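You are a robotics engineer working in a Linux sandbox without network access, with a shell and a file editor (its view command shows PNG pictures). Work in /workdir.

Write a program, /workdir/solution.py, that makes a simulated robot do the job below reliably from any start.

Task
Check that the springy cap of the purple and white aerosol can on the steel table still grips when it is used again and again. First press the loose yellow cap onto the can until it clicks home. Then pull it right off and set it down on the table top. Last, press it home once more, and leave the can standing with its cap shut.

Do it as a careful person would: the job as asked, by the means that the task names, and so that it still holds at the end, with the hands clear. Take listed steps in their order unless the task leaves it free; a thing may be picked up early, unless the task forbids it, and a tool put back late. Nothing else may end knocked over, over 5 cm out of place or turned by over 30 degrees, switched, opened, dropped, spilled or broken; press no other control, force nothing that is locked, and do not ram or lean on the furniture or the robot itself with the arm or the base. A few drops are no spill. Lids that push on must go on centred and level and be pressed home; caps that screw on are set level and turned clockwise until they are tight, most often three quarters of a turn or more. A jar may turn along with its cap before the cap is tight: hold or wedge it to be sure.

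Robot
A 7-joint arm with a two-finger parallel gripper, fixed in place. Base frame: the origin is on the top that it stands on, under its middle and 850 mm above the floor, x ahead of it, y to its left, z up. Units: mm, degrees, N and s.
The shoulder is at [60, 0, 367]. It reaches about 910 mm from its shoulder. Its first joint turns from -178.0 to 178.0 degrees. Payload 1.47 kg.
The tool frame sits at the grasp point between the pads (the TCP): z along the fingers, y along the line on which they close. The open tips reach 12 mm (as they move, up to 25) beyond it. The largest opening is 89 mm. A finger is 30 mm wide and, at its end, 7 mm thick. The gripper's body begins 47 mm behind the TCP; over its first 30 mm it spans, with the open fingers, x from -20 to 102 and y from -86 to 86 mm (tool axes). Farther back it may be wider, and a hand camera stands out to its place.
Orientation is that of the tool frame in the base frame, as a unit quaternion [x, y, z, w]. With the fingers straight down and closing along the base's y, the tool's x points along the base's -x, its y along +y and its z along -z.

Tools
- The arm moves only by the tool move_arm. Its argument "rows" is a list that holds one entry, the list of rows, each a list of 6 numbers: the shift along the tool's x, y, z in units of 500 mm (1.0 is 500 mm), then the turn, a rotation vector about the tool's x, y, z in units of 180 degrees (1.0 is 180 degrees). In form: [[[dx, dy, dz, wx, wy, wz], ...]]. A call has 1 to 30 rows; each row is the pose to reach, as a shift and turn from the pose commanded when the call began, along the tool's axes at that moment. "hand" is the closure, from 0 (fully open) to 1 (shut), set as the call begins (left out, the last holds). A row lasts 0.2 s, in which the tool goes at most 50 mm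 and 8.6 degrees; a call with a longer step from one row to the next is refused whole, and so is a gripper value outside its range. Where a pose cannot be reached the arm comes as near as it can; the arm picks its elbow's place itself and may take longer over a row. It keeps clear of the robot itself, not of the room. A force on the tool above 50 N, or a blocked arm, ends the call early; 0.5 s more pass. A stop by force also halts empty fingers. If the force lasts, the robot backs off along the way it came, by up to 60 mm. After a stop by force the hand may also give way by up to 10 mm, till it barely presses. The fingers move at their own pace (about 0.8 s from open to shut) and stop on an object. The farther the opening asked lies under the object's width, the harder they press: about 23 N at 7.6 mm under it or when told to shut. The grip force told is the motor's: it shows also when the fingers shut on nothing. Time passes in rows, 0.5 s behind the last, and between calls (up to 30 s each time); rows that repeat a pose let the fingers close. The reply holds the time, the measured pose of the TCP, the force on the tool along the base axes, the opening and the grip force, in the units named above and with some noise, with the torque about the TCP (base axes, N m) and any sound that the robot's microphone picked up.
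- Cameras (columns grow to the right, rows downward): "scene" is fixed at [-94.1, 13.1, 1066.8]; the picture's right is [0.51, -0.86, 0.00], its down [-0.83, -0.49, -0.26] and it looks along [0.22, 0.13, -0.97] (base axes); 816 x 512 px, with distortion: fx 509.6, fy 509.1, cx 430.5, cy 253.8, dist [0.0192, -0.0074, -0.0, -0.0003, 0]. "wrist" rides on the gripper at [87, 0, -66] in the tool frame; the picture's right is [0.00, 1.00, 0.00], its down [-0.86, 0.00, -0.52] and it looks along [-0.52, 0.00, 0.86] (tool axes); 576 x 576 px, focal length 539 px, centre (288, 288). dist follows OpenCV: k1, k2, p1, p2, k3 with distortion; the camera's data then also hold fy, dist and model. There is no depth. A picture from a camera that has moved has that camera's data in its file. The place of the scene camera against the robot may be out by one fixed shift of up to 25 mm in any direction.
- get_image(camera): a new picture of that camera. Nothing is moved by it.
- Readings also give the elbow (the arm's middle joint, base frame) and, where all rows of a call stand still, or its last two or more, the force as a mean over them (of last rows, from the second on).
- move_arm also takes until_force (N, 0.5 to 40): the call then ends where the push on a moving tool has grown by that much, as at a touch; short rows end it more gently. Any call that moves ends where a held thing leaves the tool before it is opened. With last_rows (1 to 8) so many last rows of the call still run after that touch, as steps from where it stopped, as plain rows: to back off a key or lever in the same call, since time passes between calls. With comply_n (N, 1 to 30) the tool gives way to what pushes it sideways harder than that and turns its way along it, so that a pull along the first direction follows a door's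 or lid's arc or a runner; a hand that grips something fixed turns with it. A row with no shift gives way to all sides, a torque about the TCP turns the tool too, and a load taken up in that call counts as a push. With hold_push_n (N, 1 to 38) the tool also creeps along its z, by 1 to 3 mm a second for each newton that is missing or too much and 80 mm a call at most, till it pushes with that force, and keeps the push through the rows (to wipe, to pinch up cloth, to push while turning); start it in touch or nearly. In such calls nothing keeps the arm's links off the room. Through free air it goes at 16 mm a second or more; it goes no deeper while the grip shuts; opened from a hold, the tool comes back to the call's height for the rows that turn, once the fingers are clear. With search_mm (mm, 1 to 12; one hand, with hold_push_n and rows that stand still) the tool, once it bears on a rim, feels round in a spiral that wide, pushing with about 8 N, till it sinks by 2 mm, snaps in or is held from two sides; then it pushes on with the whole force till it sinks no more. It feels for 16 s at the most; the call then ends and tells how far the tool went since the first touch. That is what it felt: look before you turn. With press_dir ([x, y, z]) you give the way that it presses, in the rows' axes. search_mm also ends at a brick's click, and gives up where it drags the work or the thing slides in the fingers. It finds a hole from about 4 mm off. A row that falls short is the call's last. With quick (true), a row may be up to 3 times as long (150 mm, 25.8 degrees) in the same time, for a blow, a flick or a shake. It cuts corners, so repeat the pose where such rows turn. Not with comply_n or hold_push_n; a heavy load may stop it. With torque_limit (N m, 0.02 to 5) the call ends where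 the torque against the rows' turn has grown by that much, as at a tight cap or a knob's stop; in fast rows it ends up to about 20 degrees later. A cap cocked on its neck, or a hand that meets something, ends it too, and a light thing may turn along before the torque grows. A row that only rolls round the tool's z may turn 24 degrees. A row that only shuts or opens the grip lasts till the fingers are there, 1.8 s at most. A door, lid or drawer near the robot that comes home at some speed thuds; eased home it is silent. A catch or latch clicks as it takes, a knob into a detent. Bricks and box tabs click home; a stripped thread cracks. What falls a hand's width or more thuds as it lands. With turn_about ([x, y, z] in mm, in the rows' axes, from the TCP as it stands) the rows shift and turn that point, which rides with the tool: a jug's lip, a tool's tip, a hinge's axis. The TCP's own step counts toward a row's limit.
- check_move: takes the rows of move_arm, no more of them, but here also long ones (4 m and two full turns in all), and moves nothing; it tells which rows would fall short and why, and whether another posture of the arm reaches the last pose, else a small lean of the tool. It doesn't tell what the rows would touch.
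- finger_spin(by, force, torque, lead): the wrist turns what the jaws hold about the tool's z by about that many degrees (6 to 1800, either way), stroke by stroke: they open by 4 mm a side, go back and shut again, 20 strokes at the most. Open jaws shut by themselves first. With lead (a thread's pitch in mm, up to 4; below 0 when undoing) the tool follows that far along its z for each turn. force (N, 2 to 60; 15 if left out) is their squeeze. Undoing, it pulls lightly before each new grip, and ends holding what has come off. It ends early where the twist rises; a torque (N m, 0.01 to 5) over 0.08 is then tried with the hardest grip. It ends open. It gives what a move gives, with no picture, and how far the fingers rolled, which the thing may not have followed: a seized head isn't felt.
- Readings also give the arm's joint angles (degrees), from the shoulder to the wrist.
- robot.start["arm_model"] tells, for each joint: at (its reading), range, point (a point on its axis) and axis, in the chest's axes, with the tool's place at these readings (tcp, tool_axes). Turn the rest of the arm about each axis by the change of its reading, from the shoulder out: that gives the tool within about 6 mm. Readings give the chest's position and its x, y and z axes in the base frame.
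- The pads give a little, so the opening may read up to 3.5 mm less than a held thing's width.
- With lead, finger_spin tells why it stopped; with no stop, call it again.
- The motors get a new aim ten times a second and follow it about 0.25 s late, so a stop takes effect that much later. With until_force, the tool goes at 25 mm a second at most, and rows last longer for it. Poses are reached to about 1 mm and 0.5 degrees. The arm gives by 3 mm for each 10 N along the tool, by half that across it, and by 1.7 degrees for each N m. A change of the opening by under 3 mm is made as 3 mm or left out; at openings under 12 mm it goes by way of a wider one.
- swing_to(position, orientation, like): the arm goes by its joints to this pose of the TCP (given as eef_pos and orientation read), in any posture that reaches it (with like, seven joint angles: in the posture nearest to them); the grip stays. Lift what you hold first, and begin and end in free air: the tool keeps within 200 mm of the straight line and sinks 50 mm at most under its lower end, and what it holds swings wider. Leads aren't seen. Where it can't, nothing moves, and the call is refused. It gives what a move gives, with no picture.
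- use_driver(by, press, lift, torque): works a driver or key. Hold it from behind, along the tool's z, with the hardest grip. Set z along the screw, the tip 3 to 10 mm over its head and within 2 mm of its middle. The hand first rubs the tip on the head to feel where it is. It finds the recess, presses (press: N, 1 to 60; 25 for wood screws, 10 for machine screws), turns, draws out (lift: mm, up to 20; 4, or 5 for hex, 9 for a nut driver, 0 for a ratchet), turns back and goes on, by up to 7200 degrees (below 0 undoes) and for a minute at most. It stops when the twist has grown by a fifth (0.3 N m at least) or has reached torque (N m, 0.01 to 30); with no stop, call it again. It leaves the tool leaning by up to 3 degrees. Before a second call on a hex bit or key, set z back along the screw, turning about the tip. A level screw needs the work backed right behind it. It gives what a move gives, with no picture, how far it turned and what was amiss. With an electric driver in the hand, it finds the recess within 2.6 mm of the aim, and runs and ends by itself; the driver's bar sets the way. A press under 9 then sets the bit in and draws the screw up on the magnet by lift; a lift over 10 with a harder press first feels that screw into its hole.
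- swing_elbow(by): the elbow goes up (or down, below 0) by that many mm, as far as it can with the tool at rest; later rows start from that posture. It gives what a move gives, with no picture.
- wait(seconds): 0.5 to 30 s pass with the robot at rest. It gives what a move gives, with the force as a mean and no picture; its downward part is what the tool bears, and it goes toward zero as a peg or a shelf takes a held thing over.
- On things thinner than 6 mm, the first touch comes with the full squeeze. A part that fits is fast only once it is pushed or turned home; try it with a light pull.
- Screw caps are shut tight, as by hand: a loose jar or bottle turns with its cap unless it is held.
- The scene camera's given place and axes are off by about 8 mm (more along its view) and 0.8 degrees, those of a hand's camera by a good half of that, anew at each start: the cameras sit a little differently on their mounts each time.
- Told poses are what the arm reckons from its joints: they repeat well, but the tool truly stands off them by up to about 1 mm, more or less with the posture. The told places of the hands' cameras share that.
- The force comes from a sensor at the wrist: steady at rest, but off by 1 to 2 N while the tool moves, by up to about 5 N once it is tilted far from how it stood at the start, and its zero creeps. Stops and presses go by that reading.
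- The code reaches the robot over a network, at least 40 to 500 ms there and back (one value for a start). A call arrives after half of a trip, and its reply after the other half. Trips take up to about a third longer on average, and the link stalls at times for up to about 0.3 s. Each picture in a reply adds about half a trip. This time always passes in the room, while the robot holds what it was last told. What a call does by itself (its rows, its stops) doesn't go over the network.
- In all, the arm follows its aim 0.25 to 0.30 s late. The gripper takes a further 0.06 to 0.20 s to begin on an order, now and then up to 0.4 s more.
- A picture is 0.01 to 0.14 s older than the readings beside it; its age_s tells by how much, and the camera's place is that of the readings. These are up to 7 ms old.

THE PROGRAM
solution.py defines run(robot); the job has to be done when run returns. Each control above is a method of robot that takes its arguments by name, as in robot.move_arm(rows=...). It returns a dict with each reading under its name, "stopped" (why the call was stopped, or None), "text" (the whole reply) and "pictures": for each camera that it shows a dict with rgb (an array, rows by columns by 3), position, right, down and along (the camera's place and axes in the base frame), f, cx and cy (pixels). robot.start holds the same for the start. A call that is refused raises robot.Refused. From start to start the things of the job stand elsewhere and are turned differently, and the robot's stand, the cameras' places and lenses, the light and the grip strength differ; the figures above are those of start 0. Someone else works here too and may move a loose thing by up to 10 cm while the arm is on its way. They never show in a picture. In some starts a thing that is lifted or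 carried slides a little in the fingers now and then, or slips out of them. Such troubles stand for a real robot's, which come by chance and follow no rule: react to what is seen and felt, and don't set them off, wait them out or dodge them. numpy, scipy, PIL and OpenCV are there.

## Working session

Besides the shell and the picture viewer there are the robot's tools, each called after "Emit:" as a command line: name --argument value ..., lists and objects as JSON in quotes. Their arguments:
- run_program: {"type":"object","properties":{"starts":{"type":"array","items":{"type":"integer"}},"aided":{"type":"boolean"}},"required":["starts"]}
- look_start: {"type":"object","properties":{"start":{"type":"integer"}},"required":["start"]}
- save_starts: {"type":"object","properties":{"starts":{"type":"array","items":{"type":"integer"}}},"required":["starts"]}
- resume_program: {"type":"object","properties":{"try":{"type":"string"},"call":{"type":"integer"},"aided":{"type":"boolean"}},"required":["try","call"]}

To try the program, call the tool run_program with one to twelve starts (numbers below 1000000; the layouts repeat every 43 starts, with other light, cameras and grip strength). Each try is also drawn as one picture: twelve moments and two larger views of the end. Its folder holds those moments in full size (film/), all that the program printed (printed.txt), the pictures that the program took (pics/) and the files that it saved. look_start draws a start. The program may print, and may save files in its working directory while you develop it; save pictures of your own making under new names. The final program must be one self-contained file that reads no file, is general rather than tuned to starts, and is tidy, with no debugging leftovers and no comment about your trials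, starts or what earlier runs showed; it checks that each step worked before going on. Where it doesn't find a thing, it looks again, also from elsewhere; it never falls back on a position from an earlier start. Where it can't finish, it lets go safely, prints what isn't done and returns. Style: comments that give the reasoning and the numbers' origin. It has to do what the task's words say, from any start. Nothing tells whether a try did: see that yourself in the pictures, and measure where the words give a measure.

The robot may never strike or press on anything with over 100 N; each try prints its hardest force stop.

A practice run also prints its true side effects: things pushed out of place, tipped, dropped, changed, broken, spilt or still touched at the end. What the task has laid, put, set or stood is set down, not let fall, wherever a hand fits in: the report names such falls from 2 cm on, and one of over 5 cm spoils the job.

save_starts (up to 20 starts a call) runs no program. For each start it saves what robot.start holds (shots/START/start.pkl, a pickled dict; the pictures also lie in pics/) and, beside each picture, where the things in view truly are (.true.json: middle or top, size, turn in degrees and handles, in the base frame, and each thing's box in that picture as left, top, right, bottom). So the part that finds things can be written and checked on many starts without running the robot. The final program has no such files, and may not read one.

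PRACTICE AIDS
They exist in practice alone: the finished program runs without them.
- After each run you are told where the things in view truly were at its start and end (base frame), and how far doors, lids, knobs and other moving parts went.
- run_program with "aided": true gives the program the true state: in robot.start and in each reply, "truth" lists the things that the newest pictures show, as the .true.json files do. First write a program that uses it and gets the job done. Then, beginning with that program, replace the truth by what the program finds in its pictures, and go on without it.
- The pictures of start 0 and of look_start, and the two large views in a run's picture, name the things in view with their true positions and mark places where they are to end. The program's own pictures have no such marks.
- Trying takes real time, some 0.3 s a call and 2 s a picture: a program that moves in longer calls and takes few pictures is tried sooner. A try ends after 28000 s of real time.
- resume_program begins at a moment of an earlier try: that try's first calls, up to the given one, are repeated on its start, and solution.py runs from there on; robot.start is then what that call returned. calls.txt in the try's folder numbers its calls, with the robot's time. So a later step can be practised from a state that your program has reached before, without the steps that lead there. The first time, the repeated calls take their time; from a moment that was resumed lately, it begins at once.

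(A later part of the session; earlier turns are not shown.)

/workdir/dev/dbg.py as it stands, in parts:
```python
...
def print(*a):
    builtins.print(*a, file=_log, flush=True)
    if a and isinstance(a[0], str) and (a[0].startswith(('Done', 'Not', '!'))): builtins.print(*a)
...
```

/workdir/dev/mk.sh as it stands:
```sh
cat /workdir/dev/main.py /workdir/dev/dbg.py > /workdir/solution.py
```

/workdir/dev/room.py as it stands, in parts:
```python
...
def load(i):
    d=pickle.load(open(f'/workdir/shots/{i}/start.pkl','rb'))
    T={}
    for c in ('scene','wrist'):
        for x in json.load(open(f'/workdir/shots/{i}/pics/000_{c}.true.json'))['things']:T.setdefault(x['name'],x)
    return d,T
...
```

Emit:
run_program --starts '[74,75,76,77,78,79,80,81,83,84,85,86]'

```text
start 74: the program ran to its end; ended at 199 s after 123 calls; force stops 0; side effects: none; picture: runs/086_start74/film.png
truly, at the start (base frame, mm): aerosol can middle [266.0, 249.0, 115.0], turned 111.0 degrees; white hand towel middle [205.0, 428.0, 272.0], its own corners [[140.0, 492.0, 73.0], [277.0, 367.0, 75.0], [281.0, 366.0, 107.0], [147.0, 499.0, 107.0]], 5% lying open; nail brush middle [212.0, 354.0, 15.0], turned -45.0 degrees; lid middle [92.0, 304.0, 30.0], turned -45.0 degrees; lever of the door to the golf den middle [496.0, -7.0, 92.0], turned to -0.0 degrees (shut 0.0, open 40.0)
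truly, at the end (base frame, mm): aerosol can middle [265.0, 251.0, 115.0], turned 114.0 degrees; lid middle [265.0, 251.0, 230.0], turned 104.0 degrees; white hand towel middle [205.0, 428.0, 272.0], its own corners [[140.0, 492.0, 73.0], [277.0, 367.0, 75.0], [281.0, 366.0, 107.0], [147.0, 499.0, 107.0]], 5% lying open; nail brush middle [212.0, 354.0, 15.0], turned -45.0 degrees; lever of the door to the golf den middle [496.0, -7.0, 92.0], turned to -0.0 degrees (shut 0.0, open 40.0)
truly, parts that move: lever of the door to the golf den turns from 0 (shut) to 40 (open) degrees: -0 at the start, -0 to -0 on the way, -0 at the end
Done: the cap clicked home, came off, was set down and clicked home again.

start 75: the program ran to its end; ended at 216 s after 103 calls; force stops 0; side effects: none; picture: runs/086_start75/film.png
truly, at the start (base frame, mm): aerosol can middle [97.0, -186.0, 115.0], turned -176.0 degrees; steel side table top [153.0, -87.0, 0.0], turned -135.0 degrees; white hand towel middle [394.0, -239.0, 272.0], its own corners [[457.0, -173.0, 73.0], [334.0, -312.0, 74.0], [334.0, -316.0, 106.0], [464.0, -180.0, 108.0]], 5% lying open; paper roll of the paper towel holder middle [393.0, -201.0, 826.0], turned to 0.0 degrees (shut 0.0, open 360.0)
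truly, at the end (base frame, mm): aerosol can middle [97.0, -181.0, 115.0], turned -177.0 degrees; steel side table top [153.0, -87.0, 0.0], turned -135.0 degrees; lid middle [97.0, -181.0, 230.0], turned -118.0 degrees; white hand towel middle [394.0, -239.0, 272.0], its own corners [[457.0, -173.0, 73.0], [334.0, -312.0, 74.0], [334.0, -316.0, 106.0], [464.0, -180.0, 108.0]], 5% lying open; nail brush middle [318.0, -247.0, 15.0], turned -135.0 degrees; lever of the door to the golf den middle [-42.0, -531.0, 92.0], turned to -0.0 degrees (shut 0.0, open 40.0)
truly, parts that move: paper roll of the paper towel holder turns from 0 (shut) to 360 (open) degrees: 0 at the start, 0 to 0 on the way, 0 at the end; lever of the door to the golf den turns from 0 (shut) to 40 (open) degrees: -0 at the start, -0 to -0 on the way, -0 at the end
Done: the cap clicked home, came off, was set down and clicked home again.

start 76: the program ran to its end; ended at 208 s after 124 calls; force stops 0; side effects: none; picture: runs/086_start76/film.png
truly, at the start (base frame, mm): aerosol can middle [341.0, 194.0, 115.0], turned 100.0 degrees; white hand towel middle [240.0, 393.0, 272.0], its own corners [[174.0, 457.0, 73.0], [312.0, 333.0, 74.0], [316.0, 332.0, 106.0], [182.0, 464.0, 107.0]], 5% lying open; lid middle [127.0, 269.0, 30.0], turned -45.0 degrees; nail brush middle [247.0, 318.0, 15.0], turned -45.0 degrees
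truly, at the end (base frame, mm): aerosol can middle [343.0, 194.0, 115.0], turned 99.0 degrees; lid middle [343.0, 194.0, 230.0], turned 87.0 degrees; white hand towel middle [240.0, 393.0, 272.0], its own corners [[174.0, 457.0, 73.0], [312.0, 333.0, 74.0], [316.0, 332.0, 106.0], [182.0, 464.0, 107.0]], 5% lying open; nail brush middle [247.0, 318.0, 15.0], turned -45.0 degrees; lever of the door to the golf den middle [531.0, -42.0, 92.0], turned to -0.0 degrees (shut 0.0, open 40.0)
truly, parts that move: lever of the door to the golf den turns from 0 (shut) to 40 (open) degrees: -0 at the start, -0 to -0 on the way, -0 at the end
Done: the cap clicked home, came off, was set down and clicked home again.

start 77: the program ran to its end; ended at 308 s after 171 calls; force stops 0; side effects: none; picture: runs/086_start77/film.png
truly, at the start (base frame, mm): aerosol can middle [128.0, -172.0, 115.0], turned -3.0 degrees; steel side table top [153.0, -87.0, 0.0], turned -135.0 degrees; white hand towel middle [393.0, -240.0, 272.0], its own corners [[456.0, -174.0, 73.0], [333.0, -313.0, 74.0], [333.0, -317.0, 106.0], [464.0, -181.0, 108.0]], 5% lying open; nail brush middle [318.0, -247.0, 15.0], turned -135.0 degrees; lid middle [269.0, -127.0, 30.0], turned -135.0 degrees
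truly, at the end (base frame, mm): aerosol can middle [126.0, -171.0, 115.0], turned -2.0 degrees; steel side table top [153.0, -87.0, 0.0], turned -135.0 degrees; lid middle [126.0, -171.0, 230.0], turned 90.0 degrees; white hand towel middle [393.0, -240.0, 272.0], its own corners [[456.0, -174.0, 73.0], [333.0, -313.0, 74.0], [333.0, -317.0, 106.0], [464.0, -181.0, 108.0]], 5% lying open; nail brush middle [318.0, -247.0, 15.0], turned -135.0 degrees
Done: the cap clicked home, came off, was set down and clicked home again.

start 78: the program ran to its end; ended at 217 s after 111 calls; force stops 0; side effects: none; picture: runs/086_start78/film.png
truly, at the start (base frame, mm): aerosol can middle [78.0, -189.0, 115.0], turned -157.0 degrees; steel side table top [189.0, -52.0, 0.0], turned -135.0 degrees; white hand towel middle [429.0, -204.0, 272.0], its own corners [[492.0, -138.0, 73.0], [369.0, -276.0, 74.0], [369.0, -280.0, 106.0], [500.0, -145.0, 108.0]], 5% lying open; nail brush middle [354.0, -212.0, 15.0], turned -135.0 degrees
truly, at the end (base frame, mm): aerosol can middle [82.0, -188.0, 115.0], turned -157.0 degrees; steel side table top [189.0, -52.0, 0.0], turned -135.0 degrees; lid middle [82.0, -188.0, 230.0], turned -129.0 degrees; white hand towel middle [429.0, -204.0, 272.0], its own corners [[492.0, -138.0, 73.0], [369.0, -276.0, 74.0], [369.0, -280.0, 106.0], [500.0, -145.0, 108.0]], 5% lying open; lever of the door to the golf den middle [-7.0, -496.0, 92.0], turned to -0.0 degrees (shut 0.0, open 40.0); nail brush middle [354.0, -212.0, 15.0], turned -135.0 degrees
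truly, parts that move: lever of the door to the golf den turns from 0 (shut) to 40 (open) degrees: -0 at the start, -0 to -0 on the way, -0 at the end
Done: the cap clicked home, came off, was set down and clicked home again.

start 79: the program ran to its end; ended at 205 s after 131 calls; force stops 0; side effects: none; picture: runs/086_start79/film.png
truly, at the start (base frame, mm): aerosol can middle [158.0, -218.0, 115.0], turned -81.0 degrees; steel side table top [170.0, -53.0, 0.0], turned -90.0 degrees; lever of the door to the golf den middle [346.0, -505.0, 92.0], turned to -0.0 degrees (shut 0.0, open 40.0)
truly, at the end (base frame, mm): aerosol can middle [160.0, -217.0, 115.0], turned -81.0 degrees; steel side table top [170.0, -53.0, 0.0], turned -90.0 degrees; lid middle [160.0, -217.0, 230.0], turned 179.0 degrees; white hand towel middle [448.0, 8.0, 272.0], its own corners [[447.0, 98.0, 73.0], [456.0, -87.0, 75.0], [458.0, -90.0, 107.0], [457.0, 98.0, 107.0]], 5% lying open; lever of the door to the golf den middle [346.0, -505.0, 92.0], turned to -0.0 degrees (shut 0.0, open 40.0); nail brush middle [400.0, -50.0, 15.0], turned -90.0 degrees
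truly, parts that move: lever of the door to the golf den turns from 0 (shut) to 40 (open) degrees: -0 at the start, -0 to -0 on the way, -0 at the end
Done: the cap clicked home, came off, was set down and clicked home again.

start 80: the program ran to its end; ended at 162 s after 94 calls; force stops 0; side effects: none; picture: runs/086_start80/film.png
truly, at the start (base frame, mm): aerosol can middle [234.0, -48.0, 115.0], turned -63.0 degrees; steel side table top [170.0, -3.0, 0.0], turned -90.0 degrees; white hand towel middle [448.0, 57.0, 272.0], its own corners [[447.0, 148.0, 73.0], [456.0, -37.0, 75.0], [458.0, -40.0, 107.0], [457.0, 148.0, 107.0]], 5% lying open; nail brush middle [400.0, 0.0, 15.0], turned -90.0 degrees; lid middle [280.0, 50.0, 30.0], turned -90.0 degrees
truly, at the end (base frame, mm): aerosol can middle [234.0, -47.0, 115.0], turned -64.0 degrees; steel side table top [170.0, -3.0, 0.0], turned -90.0 degrees; lid middle [234.0, -47.0, 230.0], turned 172.0 degrees; white hand towel middle [448.0, 57.0, 272.0], its own corners [[447.0, 148.0, 73.0], [456.0, -37.0, 75.0], [458.0, -40.0, 107.0], [457.0, 148.0, 107.0]], 5% lying open; nail brush middle [400.0, 0.0, 15.0], turned -90.0 degrees
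truly, parts that move: lever of the door to the golf den turns from 0 (shut) to 40 (open) degrees: -0 at the start, -0 to -0 on the way, -0 at the end; paper roll of the paper towel holder turns from 0 (shut) to 360 (open) degrees: 0 at the start, 0 to 0 on the way, 0 at the end
Done: the cap clicked home, came off, was set down and clicked home again.

start 81: the program ran to its end; ended at 324 s after 155 calls; force stops 0; side effects: none; picture: runs/086_start81/film.png
truly, at the start (base frame, mm): aerosol can middle [22.0, -213.0, 115.0], turned -10.0 degrees; steel side table top [83.0, -158.0, 0.0], turned -135.0 degrees; white hand towel middle [322.0, -311.0, 272.0], its own corners [[385.0, -247.0, 73.0], [261.0, -384.0, 75.0], [260.0, -387.0, 107.0], [393.0, -254.0, 107.0]], 5% lying open; lid middle [198.0, -198.0, 30.0], turned -135.0 degrees; nail brush middle [247.0, -318.0, 15.0], turned -135.0 degrees
truly, at the end (base frame, mm): aerosol can middle [25.0, -215.0, 115.0], turned -11.0 degrees; lid middle [25.0, -215.0, 230.0], turned 50.0 degrees; white hand towel middle [322.0, -311.0, 272.0], its own corners [[385.0, -247.0, 73.0], [261.0, -384.0, 75.0], [260.0, -387.0, 107.0], [393.0, -254.0, 107.0]], 5% lying open; nail brush middle [247.0, -318.0, 15.0], turned -135.0 degrees
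truly, parts that move: lever of the door to the golf den turns from 0 (shut) to 40 (open) degrees: -0 at the start, -0 to -0 on the way, -0 at the end
Done: the cap clicked home, came off, was set down and clicked home again.

start 83: the program ran to its end; ended at 626 s after 352 calls; force stops 3, the hardest at 50 N; side effects: none; picture: runs/086_start83/film.png
truly, at the start (base frame, mm): aerosol can middle [344.0, -89.0, 115.0], turned -112.0 degrees; white hand towel middle [398.0, 108.0, 272.0], its own corners [[397.0, 198.0, 73.0], [406.0, 13.0, 75.0], [408.0, 10.0, 107.0], [407.0, 198.0, 107.0]], 5% lying open; lever of the door to the golf den middle [296.0, -405.0, 92.0], turned to -0.0 degrees (shut 0.0, open 40.0)
truly, at the end (base frame, mm): aerosol can middle [342.0, -90.0, 115.0], turned -114.0 degrees; lid middle [342.0, -90.0, 230.0], turned 95.0 degrees; white hand towel middle [397.0, 114.0, 274.0], its own corners [[338.0, 220.0, 89.0], [388.0, 45.0, 61.0], [398.0, 5.0, 117.0], [415.0, 195.0, 111.0]], 5% lying open; nail brush middle [350.0, 50.0, 15.0], turned -90.0 degrees
truly, parts that move: lever of the door to the golf den turns from 0 (shut) to 40 (open) degrees: -0 at the start, -0 to -0 on the way, -0 at the end
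Done: the cap clicked home, came off, was set down and clicked home again.

start 84: the program ran to its end; ended at 168 s after 104 calls; force stops 0; side effects: none; picture: runs/086_start84/film.png
truly, at the start (base frame, mm): aerosol can middle [11.0, -189.0, 115.0], turned 131.0 degrees; steel side table top [97.0, -170.0, 0.0], turned -180.0 degrees; white hand towel middle [158.0, -448.0, 272.0], its own corners [[248.0, -447.0, 73.0], [63.0, -456.0, 75.0], [60.0, -458.0, 107.0], [248.0, -457.0, 107.0]], 5% lying open; lid middle [150.0, -280.0, 30.0], turned -180.0 degrees; nail brush middle [100.0, -400.0, 15.0], turned -180.0 degrees
truly, at the end (base frame, mm): aerosol can middle [17.0, -189.0, 115.0], turned 134.0 degrees; steel side table top [97.0, -170.0, 0.0], turned -180.0 degrees; lid middle [17.0, -189.0, 230.0], turned -26.0 degrees; white hand towel middle [158.0, -448.0, 272.0], its own corners [[248.0, -447.0, 73.0], [63.0, -456.0, 75.0], [60.0, -458.0, 107.0], [248.0, -457.0, 107.0]], 5% lying open; nail brush middle [100.0, -400.0, 15.0], turned -180.0 degrees
truly, parts that move: lever of the door to the golf den turns from 0 (shut) to 40 (open) degrees: -0 at the start, -0 to -0 on the way, -0 at the end
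Done: the cap clicked home, came off, was set down and clicked home again.

start 85: the program ran to its end; ended at 186 s after 112 calls; force stops 0; side effects: none; picture: runs/086_start85/film.png
truly, at the start (base frame, mm): aerosol can middle [143.0, -194.0, 115.0], turned 4.0 degrees; white hand towel middle [357.0, -205.0, 272.0], its own corners [[421.0, -140.0, 73.0], [296.0, -277.0, 75.0], [296.0, -281.0, 106.0], [429.0, -147.0, 107.0]], 5% lying open
truly, at the end (base frame, mm): aerosol can middle [142.0, -193.0, 115.0], turned 9.0 degrees; lid middle [142.0, -193.0, 230.0], turned -176.0 degrees; white hand towel middle [357.0, -205.0, 272.0], its own corners [[421.0, -140.0, 73.0], [296.0, -277.0, 75.0], [296.0, -281.0, 106.0], [429.0, -147.0, 107.0]], 5% lying open
Done: the cap clicked home, came off, was set down and clicked home again.

start 86: the program ran to its end; ended at 167 s after 92 calls; force stops 0; side effects: none; picture: runs/086_start86/film.png
truly, at the start (base frame, mm): aerosol can middle [201.0, 187.0, 115.0], turned -8.0 degrees; white hand towel middle [169.0, 393.0, 272.0], its own corners [[104.0, 456.0, 73.0], [242.0, 333.0, 75.0], [246.0, 332.0, 106.0], [111.0, 464.0, 108.0]], 5% lying open; lid middle [56.0, 269.0, 30.0], turned -45.0 degrees; nail brush middle [177.0, 318.0, 15.0], turned -45.0 degrees
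truly, at the end (base frame, mm): aerosol can middle [202.0, 185.0, 115.0], turned -6.0 degrees; lid middle [202.0, 185.0, 230.0], turned 12.0 degrees; white hand towel middle [169.0, 393.0, 272.0], its own corners [[104.0, 456.0, 73.0], [242.0, 333.0, 75.0], [246.0, 332.0, 106.0], [111.0, 464.0, 108.0]], 5% lying open; lever of the door to the golf den middle [460.0, -42.0, 92.0], turned to -0.0 degrees (shut 0.0, open 40.0)
truly, parts that move: lever of the door to the golf den turns from 0 (shut) to 40 (open) degrees: -0 at the start, -0 to -0 on the way, -0 at the end
Done: the cap clicked home, came off, was set down and clicked home again.
```

View /workdir/runs/086_start83/film.png

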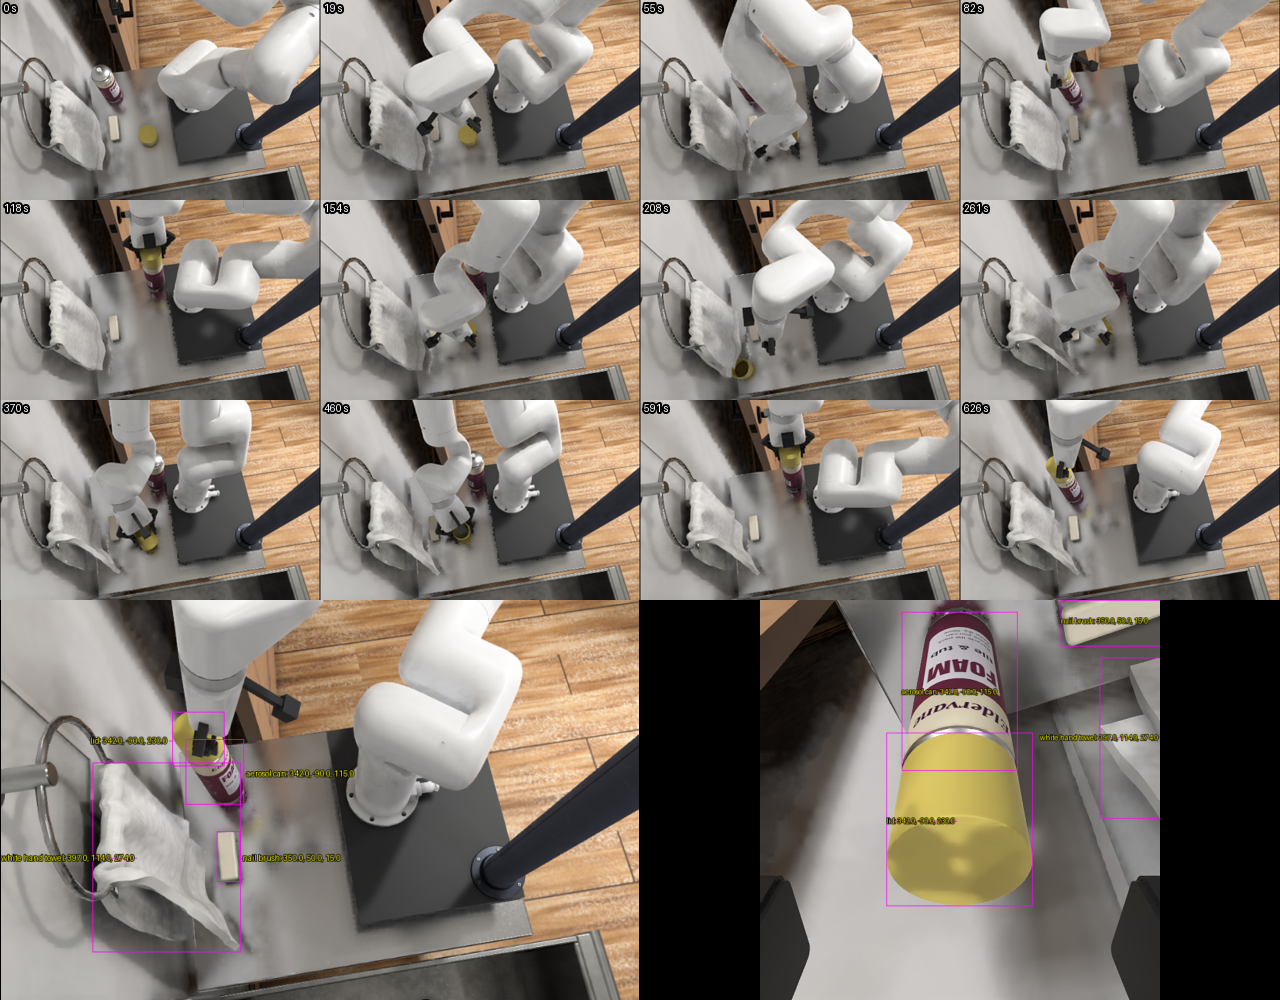

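```bash
cd /workdir; ls runs/086_start83 runs/086_start83/film; head -3 runs/086_start83/calls.txt; grep -v -E '^[0-9]+ [0-9.]+ s [a-z_]+$' runs/086_start83/calls.txt | head; sh dev/mk.sh
```

```text
runs/086_start83:
calls.txt
film
film.png
pics
printed.txt
solution.py

runs/086_start83/film:
00_0s.png
01_19s.png
02_55s.png
03_82s.png
04_118s.png
05_154s.png
06_208s.png
07_261s.png
08_370s.png
09_460s.png
10_591s.png
11_626s.png
1 0.1 s get_image
2 2.2 s move_arm
3 3.8 s swing_to
```

Emit:
run_program --starts '[83,77,81]' --aided true

```text
start 83: the program ran to its end; ended at 720 s after 405 calls; force stops 0; side effects: none; picture: runs/087_start83/film.png
truly, at the start (base frame, mm): aerosol can middle [344.0, -89.0, 115.0], turned -112.0 degrees; white hand towel middle [398.0, 108.0, 272.0], its own corners [[397.0, 198.0, 73.0], [406.0, 13.0, 75.0], [408.0, 10.0, 107.0], [407.0, 198.0, 107.0]], 5% lying open; lever of the door to the golf den middle [296.0, -405.0, 92.0], turned to -0.0 degrees (shut 0.0, open 40.0)
truly, at the end (base frame, mm): aerosol can middle [329.0, -93.0, 115.0], turned -116.0 degrees; lid middle [329.0, -93.0, 230.0], turned -159.0 degrees; white hand towel middle [397.0, 109.0, 272.0], its own corners [[388.0, 200.0, 73.0], [403.0, 13.0, 75.0], [405.0, 13.0, 106.0], [399.0, 201.0, 108.0]], 5% lying open; nail brush middle [350.0, 50.0, 15.0], turned -90.0 degrees
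truly, parts that move: lever of the door to the golf den turns from 0 (shut) to 40 (open) degrees: -0 at the start, -0 to -0 on the way, -0 at the end
Done: the cap clicked home, came off, was set down and clicked home again.

start 77: the program ran to its end; ended at 192 s after 119 calls; force stops 0; side effects: none; picture: runs/087_start77/film.png
truly, at the start (base frame, mm): aerosol can middle [128.0, -172.0, 115.0], turned -3.0 degrees; steel side table top [153.0, -87.0, 0.0], turned -135.0 degrees; white hand towel middle [393.0, -240.0, 272.0], its own corners [[456.0, -174.0, 73.0], [333.0, -313.0, 74.0], [333.0, -317.0, 106.0], [464.0, -181.0, 108.0]], 5% lying open; nail brush middle [318.0, -247.0, 15.0], turned -135.0 degrees; lid middle [269.0, -127.0, 30.0], turned -135.0 degrees
truly, at the end (base frame, mm): aerosol can middle [129.0, -173.0, 115.0], turned -2.0 degrees; steel side table top [153.0, -87.0, 0.0], turned -135.0 degrees; lid middle [129.0, -173.0, 230.0], turned 112.0 degrees; white hand towel middle [393.0, -240.0, 272.0], its own corners [[456.0, -174.0, 73.0], [333.0, -313.0, 74.0], [333.0, -317.0, 106.0], [464.0, -181.0, 108.0]], 5% lying open; nail brush middle [318.0, -247.0, 15.0], turned -135.0 degrees
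Done: the cap clicked home, came off, was set down and clicked home again.

start 81: the program ran to its end; ended at 247 s after 120 calls; force stops 0; side effects: none; picture: runs/087_start81/film.png
truly, at the start (base frame, mm): aerosol can middle [22.0, -213.0, 115.0], turned -10.0 degrees; steel side table top [83.0, -158.0, 0.0], turned -135.0 degrees; white hand towel middle [322.0, -311.0, 272.0], its own corners [[385.0, -247.0, 73.0], [261.0, -384.0, 75.0], [260.0, -387.0, 107.0], [393.0, -254.0, 107.0]], 5% lying open; lid middle [198.0, -198.0, 30.0], turned -135.0 degrees; nail brush middle [247.0, -318.0, 15.0], turned -135.0 degrees
truly, at the end (base frame, mm): aerosol can middle [12.0, -192.0, 115.0], turned -14.0 degrees; lid middle [12.0, -192.0, 230.0], turned -149.0 degrees; white hand towel middle [322.0, -311.0, 272.0], its own corners [[385.0, -247.0, 73.0], [261.0, -384.0, 75.0], [260.0, -387.0, 107.0], [393.0, -254.0, 107.0]], 5% lying open
truly, parts that move: lever of the door to the golf den turns from 0 (shut) to 40 (open) degrees: -0 at the start, -0 to -0 on the way, -0 at the end
Done: the cap clicked home, came off, was set down and clicked home again.
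```

```bash
cd /workdir/dev; python3 brief.py 087; awk '$2>195 && $2<265{printf "%s:%s:%s ",$1,$2,$4}' ../runs/086_start83/calls.txt; echo; python3 - <<'E'
import glob,json,numpy as np
for f in sorted(glob.glob('/workdir/runs/086_start83/pics/*wrist.json')):
    d=json.load(open(f));p=np.array(d['position']);r,dn,al=map(np.array,(d['right'],d['down'],d['along']))
    x=-0.86*dn-0.52*al;z=-0.52*dn+0.86*al
    print(f.split('/')[-1][:3],np.round(p-87*x+66*z).astype(int),'yaw',round(np.degrees(np.arctan2(x[1],x[0]))),end=' | ')
E
```

```text
087_start77 t 192 pics 19 1:F 5:F ^ ^ 21:LOST@press_cap/go_over/draw_in 42:PRESS+ 69:pop@rub3 97:PRESS+ Done
087_start81 t 247 pics 20 1:F 6:CHE 23:snap@press_cap[23, -213, 278] 42:pop@rub2 57:CHE 81:REGRIP 86:CHE 105:PRESS+ Done
087_start83 t 720 pics 56 1:F ^ ^ 19:thud@swing_to[277, 27, 325] 19:LOST@press_cap/go_over/swing_to 39:thud@lower_cap[243, 103, 150] 39:LOST@press_cap/pick_cap/set_down_cap/lower_cap 41:TIP 44:F 64:TIP 81:thud@lower_cap[241, 103, 237] 81:LOST@press_cap/pick_cap/set_down_cap/lower_cap 83:TIP 86:F 106:TIP 126:TIP 146:TIP 163:LOST@press_cap/pick_cap/set_down_cap/lower_cap 165:TIP 182:thud@lower_cap[242, 103, 233] 182:LOST@press_cap/pick_cap/set_down_cap/lower_cap 184:TIP 187:F 204:thud, thud@lower_cap[243, 103, 201] 204:LOST@press_cap/pick_cap/set_down_cap/lower_cap 206:TIP 209:F 229:TIP 246:thud@lower_cap[241, 102, 236] 246:LOST@press_cap/pick_cap/set_down_cap/lower_cap 248:TIP 266:PRESS+ 312:pop@rub3 346:PRESS+ 369:pop@carry_can[264, -82, 244] 377:PRESS+ 395:pop@carry_can[324, -84, 245] 401:PRESS+ Done
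127:197.3:swing_to 128:197.3:check_move 129:199.3:move_arm 130:205.2:move_arm 131:205.2:get_image 132:208.1:move_arm 133:209.3:swing_to 134:209.4:check_move 135:211.4:move_arm 136:217.2:move_arm 137:217.3:get_image 138:219.5:move_arm 139:222.3:move_arm 140:224.1:move_arm 141:225.5:move_arm 142:227.8:move_arm 143:230.7:swing_to 144:230.8:check_move 145:232.2:move_arm 146:240.0:move_arm 147:242.0:move_arm 148:244.4:move_arm 149:246.4:move_arm 150:249.0:move_arm 151:249.0:get_image 152:251.2:move_arm 153:253.5:swing_to 154:253.6:check_move 155:255.0:move_arm 156:260.8:move_arm 157:260.9:get_image 158:262.9:move_arm 
000 [ 248 -206  408] yaw -180 | 004 [ 174 -183  320] yaw -148 | 012 [271 -44 320] yaw -102 | 019 [229  92 141] yaw 29 | 028 [236 101 150] yaw 28 | 031 [236 101 295] yaw 29 | 037 [232  99 140] yaw 30 | 049 [324 -90 305] yaw 161 | 051 [339 -88 253] yaw 162 | 056 [342 -89 295] yaw 161 | 107 [ 168 -116  305] yaw -90 | 113 [236 101 270] yaw 30 | 119 [237 102 190] yaw 30 | 124 [235  88 141] yaw 27 | 132 [236 101 270] yaw 30 | 138 [235 102 215] yaw 30 | 142 [156 192 319] yaw 154 | 157 [386 194 140] yaw -179 | 164 [393 189 139] yaw -156 | 181 [252  81 140] yaw 114 | 188 [247  76 140] yaw 22 | 204 [252  81 140] yaw 114 | 210 [271 108 140] yaw -2 | 226 [252  81 140] yaw 115 | 233 [253  72 140] yaw 21 | 248 [252  81 140] yaw 114 | 255 [258  77 140] yaw 27 | 270 [252  81 140] yaw 115 | 276 [247  92 140] yaw 27 | 292 [253  82 140] yaw 115 | 298 [255  80 140] yaw 22 | 312 [243 102 231] yaw 115 | 316 [254  93 320] yaw -65 | 321 [163 200 139] yaw 8 | 331 [236 102 270] yaw 30 | 336 [237 101 140] yaw 30 | 340 [234  99 141] yaw 30 | 350 [ 171 -132  305] yaw -91 | 352 [ 171 -122  305] yaw -91 | 354 [ 171 -120  255] yaw -91 | 358 [ 171 -120  295] yaw -91 | 397 [339 -88 295] yaw 160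 | 
```

```bash
cd /workdir; md5sum solution.py dev/main.py dev/main_v7.py; wc -l dev/main.py; ls runs | tail -30
```

```text
f4dc3c20eb4d3cae58ec93de1d6a98a8  solution.py
ede8b9b68096f0c75e52e9a3376f70d2  dev/main.py
ede8b9b68096f0c75e52e9a3376f70d2  dev/main_v7.py
1172 dev/main.py
082_start60
082_start61
083_start62
083_start63
083_start64
083_start65
083_start66
083_start67
083_start68
083_start69
083_start70
083_start71
083_start72
083_start73
084_start12
086_start74
086_start75
086_start76
086_start77
086_start78
086_start79
086_start80
086_start81
086_start83
086_start84
086_start85
086_start86
087_start77
087_start81
087_start83
```

```bash
cd /workdir; sed -n 1,420p dev/main.py
```

```text
"""Press the cap onto the aerosol can, pull it off, set it down, and press it home again.

The cap holds a little more than the can weighs, so a plain pull only lifts the can, and there is
no second hand to hold it. The can is therefore carried by its cap to the edge of the robot's
mounting plate and rests lightly against that edge while the cap is pulled: friction holds it back.
At the end the can is put back in its place.

Can and cap are found by colour and measured by fitting their outlines to the hand camera's
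pictures. Every step is checked by sight, sound or force, and is repeated if it did not work.

Units are mm, degrees and N, in the base frame. An "azimuth" is an angle about the arm's first
axis. The hand's "yaw" is the way its camera stands out, and its "bearing" is yaw minus azimuth:
0 with the camera outward.
"""
from collections import namedtuple
from contextlib import suppress

import cv2
import numpy as np
from scipy.ndimage import map_coordinates
from scipy.optimize import least_squares
from scipy.spatial.transform import Rotation

UP = np.array([0.0, 0.0, 1.0])
UPRIGHT = np.eye(3)

# The can and its cap, as measured with the cameras and the wrist's force sensor.
RADIUS = 33.0               # of both
CAP_HEIGHT = 60.0
CAN_HEIGHT = 230.0          # up to the tip of the nozzle
SEAT = 200.0                # height of the cap's rim when it is shut
LABEL = (10.0, 152.0)       # the purple part of the can; the white collar follows up to 194
CAN_WEIGHT = 5.0
PRESS = 17.0                # the cap clicks home at about 12 N

# The robot. Its mounting plate is a slab that overhangs the table; these are its measured corners.
FIRST_AXIS = np.array([60.0, 0.0])
PLATE_LOW = np.array([-150.0, -129.0])
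PLATE_HIGH = np.array([137.0, 212.0])
PLATE_UNDER = 68.0
PLATE_TOP = 100.0

# How far the hand leans toward its camera's side.
LEAN = 12.0                 # as a rule: the camera then sees the can's body past a held cap
STEEP = 32.0                # within 150 mm of the first axis, where the wrist has to stay farther out
TIPPED = -35.0              # turns a cap taken at LEAN by 47 degrees, to its balance on an edge: atan(33 / 30)

# Heights of the TCP.
GRIP = 33.0                 # over the cap's rim: the tips, up to 25 mm lower, stay clear of table and can
HOVER = 140.0               # over a loose cap, which is then in full view
PASS = 270.0                # the tips pass over the bare can
OVER_CAP = SEAT + 95        # the tips pass over the shut cap
OVER_CAN = SEAT + 105       # a held cap passes 40 mm over the nozzle
TRAVEL = 320.0              # the same for a cap that has slid far down in the fingers

# Openings of the gripper. The thin cap gives, so these lie well under its 66 mm.
OPEN = 89.0
LIGHT = 59.0                # about 7 N: carries the loose cap and leaves it nearly round
FIRM = 55.0                 # the full squeeze, once the can backs the cap's wall


class Failure(Exception):
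    """A step could not be done."""


# ---------------------------------------------------------------------------------------- geometry

def wrap(angle):
    return (angle + 180) % 360 - 180


def heading(angle):
    return np.array([np.cos(np.radians(angle)), np.sin(np.radians(angle))])


def polar(place):
    """Azimuth and radius of a place."""
    x, y = place[:2] - FIRST_AXIS
    return np.degrees(np.arctan2(y, x)), np.hypot(x, y)


def distance(a, b):
    """Distance as seen from above."""
    return np.linalg.norm(a[..., :2] - b[..., :2], axis=-1)


def at(place, height):
    return np.array([place[0], place[1], height])


def polyline(corners, count):
    return np.concatenate([np.linspace(a, b, count) for a, b in zip(corners, corners[1:])])


def grid_around(point, spread, step):
    steps = [np.arange(-half, half + 1, step) for half in spread]
    return point + np.stack(np.meshgrid(*steps), -1).reshape(-1, 3)


def hand_axes(yaw, lean=LEAN):
    """Orientation of the hand with its fingers down."""
    return Rotation.from_euler("ZXY", [yaw, 180, -lean], degrees=True)


def pose_at(azimuth, radius, height, bearing):
    return at(FIRST_AXIS + radius * heading(azimuth), height), hand_axes(azimuth + bearing)


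def plate_gap(places):
    """Distance to the mounting plate as seen from above; negative inside its outline."""
    beyond = np.maximum(PLATE_LOW - places[..., :2], places[..., :2] - PLATE_HIGH)
    return np.linalg.norm(np.maximum(beyond, 0), axis=-1) + np.minimum(beyond.max(-1), 0)


def clear_of_plate(place, margin=RADIUS + 18):
    """The nearest place that far from the plate; by default a cap and a finger beside it fit in."""
    away = plate_gap(place[:2] + 0.1 * np.eye(2)) - plate_gap(place[:2] - 0.1 * np.eye(2))
    return place[:2] + max(0, margin - plate_gap(place)) * away / np.linalg.norm(away)


# ---------------------------------------------------------------------------------------- planning

# Points on the hand in tool axes, after the gripper's given sizes: the front of its body, the open
# fingertips, and the side of the wrist (45 mm in radius) that faces away from the camera.
HAND = np.concatenate([
    polyline([(-20, -86, -47), (20, -86, -47), (102, -45, -47), (102, 45, -47),
              (20, 86, -47), (-20, 86, -47), (-20, -86, -47), (102, 0, -47)], 12),
    *(polyline([(-15, y, 15), (15, y, 15)], 3) for y in (-55, 55)),
    *(polyline([(x, y, -300), (x, y, -90)], 12) for x, y in 45 * heading(np.arange(90, 271, 45)).T)])


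def ring_pose(azimuth, bearing):
    """A travelling pose. The table is cramped, so hand and camera keep within 320 mm of the first axis."""
    return pose_at(azimuth, 215 - 35 * heading(bearing)[0], TRAVEL, bearing)


def bearing_cost(tcp, bearing, can=None, lean=LEAN):
    """How awkward this bearing is at this place. The weights rank the risks: a knock counts most."""
    axes = hand_axes(polar(tcp)[0] + bearing, lean)
    hand = axes.apply(HAND) + tcp
    gap = np.maximum(plate_gap(hand), hand[:, 2] - PLATE_TOP).min()
    if can is not None and distance(can, tcp) > RADIUS:
        to_can = np.maximum(distance(hand, can) - RADIUS, hand[:, 2] - CAN_HEIGHT).min()
        if to_can < 0:
            return np.inf
        gap = min(gap, to_can)
    # The elbow folds only so far: the wrist, 247 mm behind the TCP in the arm's model, has to stay
    # 200 mm from the first axis, and 245 mm when the hand is down at the table.
    cramped = (245 if tcp[2] < 150 else 200) - polar(tcp + axes.apply([0, 0, -247]))[1]
    overreach = distance(hand, FIRST_AXIS).max() - 320
    return (40 * max(0, 3 - gap) + 8 * max(0, 25 - gap) + 3 * max(0, cramped) + max(0, overreach)
            + 0.15 * abs(bearing))


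def shunned(bearing, failed):
    """Extra cost near bearings that did not work, enough to outweigh any mild awkwardness."""
    return sum(300 for other in failed if abs(wrap(bearing - other)) < 35)


def best_bearings(cost, limit=180):
    """Up to four clearly different bearings that are not much worse than the best one, which leads."""
    costs = {bearing: cost(bearing) for bearing in range(-limit, limit + 1, 5)}
    ranked = []
    for bearing in sorted(costs, key=costs.get):
        if costs[bearing] < min(costs.values()) + 120 and all(abs(bearing - other) >= 20 for other in ranked):
            ranked.append(bearing)
    return ranked[:4]


def resting_places(cap, can):
    """Places to set the cap down: on the arc from where it stood to the can, as both are on the table.

    A radius of 190 mm or more is within easy reach.
    """
    azimuth, radius = polar(cap)
    return [clear_of_plate(FIRST_AXIS + max(radius, 190) * heading(each))
            for each in np.linspace(azimuth, polar(can)[0], 6)]


def route_between(corners, first, last):
    """Stations (place, bearing) about 25 mm apart. The hand turns late, once it is well drawn in."""
    lengths = np.cumsum(np.r_[0, distance(corners[1:], corners[:-1]) + 0.01])
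    count = int(max(lengths[-1] / 25, abs(last - first) / 8)) + 2
    return [(np.array([np.interp(t * lengths[-1], lengths, part) for part in corners.T]),
             first + (last - first) * t * t) for t in np.linspace(0, 1, count)]


def routes_to_plate(can, first, rests):
    """Routes for the can to 7 mm before an edge of the plate, best first, each with that edge's normal.

    The can comes straight in to a radius of 240 mm before it goes round, away from the things at
    the wall. At the edge a pad has to face the plate: pushed the other way, the can would swing
    between the pads.
    """
    azimuth, radius = polar(can)
    via = FIRST_AXIS + min(radius, 240) * heading(azimuth)
    options = []
    for side, along in ((0, 1), (90, 0), (-90, 0)):
        normal = heading(side)
        for slide in np.linspace(PLATE_LOW[along] + 12, PLATE_HIGH[along] - 12, 20):
            spot = np.clip(1000 * normal, PLATE_LOW, PLATE_HIGH) + (RADIUS + 7) * normal
            spot[along] = slide
            grazing = RADIUS + 5 - plate_gap(np.linspace(via, spot, 30)[3:]).min()
            cramped = 155 - polar(spot)[1]
            # The hand needs 110 mm between the can and a resting place, preferably the cap's own.
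            crowding = min(6 * rank + max(0, 110 - distance(spot, rest)) for rank, rest in enumerate(rests))
            cost = distance(via, spot) + 20 * max(0, grazing) + 20 * max(0, cramped) + 5 * crowding
            for turn in (-105, -90, -75, 75, 90, 105):
                last = wrap(side + turn - polar(spot)[0])
                awkward = bearing_cost(at(spot, SEAT + GRIP), last) + 0.2 * abs(last - first) + abs(abs(turn) - 90)
                options.append((cost + awkward, spot, last, normal))
    for _, spot, last, normal in sorted(options, key=lambda option: option[0])[:60]:
        yield route_between(np.array([can, via, spot]), first, last), normal


# ------------------------------------------------------------------------------------------ seeing

class Shape(namedtuple("Shape", "name radius low high solid")):
    """A solid cylinder, or just a band round one, between two heights over its foot."""

    def outline(self, eye, count, frame):
        """Its outline from `eye`, as four runs of points: bottom, one side, top, the other side.

        Places count from the foot, and the rows of `frame` are the shape's axes. An end shows its
        near arc, or its far arc where the eye looks onto the end face of a solid.
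        """
        eye = eye @ np.linalg.inv(frame)
        facing = np.arctan2(eye[..., 1], eye[..., 0])[..., None]
        away = np.maximum(np.hypot(eye[..., 0], eye[..., 1]), self.radius + 1)
        half = np.arccos(self.radius / away)[..., None]
        t = (np.arange(count) + 0.5) / count
        bottom = 2 * t * (half - np.pi * (self.solid & (eye[..., 2:] < self.low))) - half
        top = 2 * t * (np.pi * (self.solid & (eye[..., 2:] > self.high)) - half) + half
        turn = facing[..., None] + np.stack([bottom, half + 0 * t, top, 0 * t - half], -2)
        z = self.low + (self.high - self.low) * np.stack([0 * t, t, 0 * t + 1, 1 - t])
        return np.stack([self.radius * np.cos(turn), self.radius * np.sin(turn), z + 0 * turn], -1) @ frame


CAN = Shape("can", RADIUS, *LABEL, False)
COLLAR = Shape("collar", RADIUS, LABEL[1], 194.0, False)
CAP = Shape("cap", RADIUS - 0.3, 0.0, CAP_HEIGHT, True)             # its rounded edges look a trifle smaller
SKIRT = Shape("skirt", CAP.radius, 0.0, CAP_HEIGHT - 1.5, False)    # the wall of a cap whose top is in the hand


class Fit(namedtuple("Fit", "foot axis support")):
    """Where a shape is, and what share of each run of its outline the picture bears out."""

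    @property
    def middle(self):
        return self.foot + CAP_HEIGHT / 2 * self.axis

    @property
    def lying(self):
        return abs(self.axis[2]) < 0.95     # over 18 degrees off the vertical

    @property
    def upright(self):
        return self.axis[2] >= 0.95

    @property
    def yaw(self):
        return np.degrees(np.arctan2(self.axis[1], self.axis[0]))


class Picture:
    """One camera picture, and the means to find the can and the cap in it."""

    def __init__(self, data):
        self.eye = np.array(data["position"], float)
        self.axes = np.array([data["right"], data["down"], data["along"]], float)
        self.focal = np.array([data["f"], data.get("fy", data["f"])], float)
        self.centre = np.array([data["cx"], data["cy"]], float)
        self.dist = data.get("dist", (0, 0, 0, 0, 0))
        rgb = np.asarray(data["rgb"], np.float32)
        self.size = np.array(rgb.shape[1::-1])
        # Steel, walls and robot are grey, so the well-lit pale pixels give the colour cast away.
        top = rgb.max(2)
        grey = rgb[(top - rgb.min(2) < 0.25 * top) & (top > 50) & (top < 245)]
        if len(grey) > 1000:
            rgb = rgb / np.median(grey / grey.mean(1, keepdims=True), axis=0)
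        red, green, blue = self.colours = cv2.split(cv2.GaussianBlur(rgb, (0, 0), 0.8))
        # The excess of green is positive for yellow, negative for purple, and nil for grey and wood.
        excess = 2 * green - red - blue
        self.tint = {CAP: excess, SKIRT: excess, CAN: -excess, COLLAR: red + green - 2 * blue}
        # As a share of the brightness it holds in shade too (the 30 tames the grain in the dark).
        # The masks are half on at 7 % and 11 %; the second terms rule out green and red.
        total = red + green + blue + 30
        self.mask = {CAP: np.clip(np.minimum(excess, red - blue) / total / 0.07 - 0.5, 0, 1),
                     CAN: np.clip(np.minimum(-excess, 4 * (blue - green)) / total / 0.11 - 0.5, 0, 1)}

    def pixels(self, points):
        seen = (points - self.eye) @ self.axes.T
        xy = np.clip(seen[..., :2] / np.maximum(seen[..., 2:], 1), -1.5, 1.5)   # the lens model folds back beyond
        r2 = (xy ** 2).sum(-1, keepdims=True)
        k1, k2, _, _, k3 = self.dist
        return xy * (1 + r2 * (k1 + r2 * (k2 + r2 * k3))) * self.focal + self.centre

    def inside(self, pixels):
        return ((pixels > 1) & (pixels < self.size - 2)).all(-1)

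    def behind_plate(self, points):
        """Which points the overhanging plate hides; their edges are not to be expected."""
        sight = points - self.eye
        shares = [np.clip((level - self.eye[2]) / np.minimum(sight[..., 2:], -1), 0, 1)
                  for level in (PLATE_UNDER, PLATE_TOP)]
        crossing = np.any([plate_gap(self.eye + share * sight) < 0 for share in shares], 0)
        return crossing & (points[..., 2] < PLATE_UNDER)

    @staticmethod
    def sample(image, pixels):
        flat = map_coordinates(image, [pixels[..., 1].ravel(), pixels[..., 0].ravel()], order=1)
        return flat.reshape(pixels.shape[:-1])

    def contour(self, points):
        """An outline's pixels, its outward normals, and the scale there in pixels per mm."""
        pixels = self.pixels(points)
        along = np.gradient(pixels, axis=-2)
        normals = along[..., ::-1] * [-1, 1] / (np.linalg.norm(along, axis=-1, keepdims=True) + 1e-9)
        scale = self.focal[0] / np.linalg.norm(points - self.eye, axis=-1, keepdims=True)
        return pixels, normals, scale

    def best_match(self, shape, feet, frame=UPRIGHT):
        """The foot whose outline best has the colour inside and none outside, and its score up to 1."""
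        points = shape.outline(self.eye - feet, 10, frame) + feet[:, None, None]
        pixels, normals, scale = self.contour(points)
        inner, middle, outer = (pixels + normals * scale * mm for mm in (-4, -1.5, 4))
        mask = self.mask[shape]
        gain = np.maximum(self.sample(mask, inner), self.sample(mask, middle)) - self.sample(mask, outer)
        # The steel mirrors a thing below its foot, so the bottom run counts least and the top most.
        # Dividing by 24 at least, of 40 in all, keeps an outline that is barely in view from winning.
        in_view = self.inside(inner) & self.inside(outer) & ~self.behind_plate(points)
        weight = in_view * np.array([[0.5], [1], [1.5], [1]])
        scores = (gain * weight).sum((1, 2)) / np.maximum(weight.sum((1, 2)), 24)
        return feet[scores.argmax()], scores.max()

    def search(self, shape):
        """The best match anywhere near the robot. A cap may also be on the plate or partly under it."""
        feet = grid_around(at(FIRST_AXIS, 0), (520, 520, 0), 4.0)
        feet = feet[distance(feet, FIRST_AXIS) < 520]
        gap = plate_gap(feet)
        feet = np.r_[feet[gap > -20], feet[gap < 0] + PLATE_TOP * UP] if shape is CAP else feet[gap > 0]
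        # Only places whose axis touches the colour are worth scoring.
        near = cv2.dilate(np.uint8(self.mask[shape] > 0.5), np.ones((15, 15)))
        axis = np.outer(np.linspace(shape.low, shape.high, 6), UP)
        feet = feet[self.sample(near, self.pixels(feet[:, None] + axis)).any(1)]
        return self.best_match(shape, feet) if len(feet) else (None, 0.0)

    def edges(self, shape, points, reach, close):
        """Edge pixels within `reach` mm across an outline, its normals, and which edges are real."""
        pixels, normals, scale = self.contour(points)
        offsets = np.maximum(reach * scale, 3) * np.linspace(-1, 1, 41)
        probes = pixels[..., None, :] + normals[..., None, :] * offsets[..., None]

        def slope(image):
            return np.gradient(self.sample(image, probes), axis=-1) / np.gradient(offsets, axis=-1)

        # The tint tells the right edge from others, but it fades toward a cylinder's sides. Once
        # the outline is close, the sides therefore go by the change of all three colours.
        strength = -slope(self.tint[shape])
        if close:
            strength[1::2] = np.linalg.norm([slope(colour)[1::2] for colour in self.colours], axis=0)
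        # The centroid of the peak's crest places the edge to a fraction of a pixel.
        peak = strength.max(-1, keepdims=True)
        best = np.take_along_axis(offsets, strength.argmax(-1)[..., None], -1)
        crest = np.maximum(strength - 0.6 * peak, 0) * (abs(offsets - best) < 2.5) + 1e-9
        found = pixels + normals * (crest * offsets).sum(-1, keepdims=True) / crest.sum(-1, keepdims=True)
        # A real edge about halves the tint and stands out of the grain: by 20 levels, or by 10 for
        # a cap that may lie in the plate's shade, or by 10 levels a pixel at the sides.
        inner, outer = (self.sample(self.tint[shape], found + normals * px) for px in (-3, 3))
        good = (inner > (10 if shape is CAP else 20)) & (outer < 0.55 * inner)
        if close:
            good[1::2] = peak[1::2, :, 0] > 10
        return found, normals, good & self.inside(probes).all(-1) & ~self.behind_plate(points)

    def fit(self, shape, foot, doubts, frame=UPRIGHT):
        """Refine a guess on the picture's edges, in ever narrower passes; None with too few edges.

        `doubts` says how far the guess may be out in height (mm) and in its two tilts (degrees).
        For a thing on the table these are the camera's own errors, about 4 mm and half a degree.
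        """
        pose = np.array([*foot, 0.0, 0.0])
        guess, doubt = pose.copy(), np.array([30, 30, *doubts])

        def tilt(values):
            return Rotation.from_rotvec(values[3:] @ frame[:2], degrees=True)

        def misses(values):
            points = tilt(values).apply(own[good]) + values[:3]
            return ((self.pixels(points) - found[good]) * normals[good]).sum(1)

        def misfit(values):     # Cauchy's loss, so that print, glints and fingers do not pull
            off = misses(values) / (0.5 * reach)
            return np.r_[np.sign(off) * np.sqrt(np.log1p(off ** 2)) * 0.25 * reach, (values - guess) / doubt]

        for reach in (8, 5, 3, 1.5, 1):
            turn, runs = tilt(pose), []
            for part in (CAN, COLLAR) if shape is CAN else (shape,):
                own = part.outline(turn.inv().apply(self.eye - pose[:3]), 30, frame)
                runs.append((own, *self.edges(part, own @ turn.as_matrix().T + pose[:3], reach, reach < 8)))
            own, found, normals, good = map(np.concatenate, zip(*runs))
            if good.sum() < 20:
                return None
            pose = least_squares(misfit, pose, max_nfev=30).x
        # An edge within about a pixel bears a point out; a hidden point speaks neither for nor against.
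        hits = good.copy()
        hits[good] = abs(misses(pose)) < 1.2
        hidden = self.behind_plate(own @ tilt(pose).as_matrix().T + pose[:3])
        return Fit(pose[:3], tilt(pose).apply(frame[2]), (hits + 0.4 * hidden).mean(1))

    def standing_can(self, guess=None):
        """The can, if it is seen standing on the table."""
        foot, score = self.search(CAN)
        feet = [] if guess is None else [at(guess, 0)]
        if score > 0.15:
            # Its mirror image blurs the distance, so fits also begin nearer and farther, by twice their reach.
            away = at(foot - self.eye, 0) / max(distance(foot, self.eye), 1)
            feet += [foot + shift * away for shift in (0, 16, -16)]
        fits = [self.fit(CAN, each, (4, 0.5, 0.5)) for each in feet]
        best = max((fit for fit in fits if fit and abs(fit.foot[2]) < 22),
                   key=lambda fit: fit.support.sum(), default=None)
```

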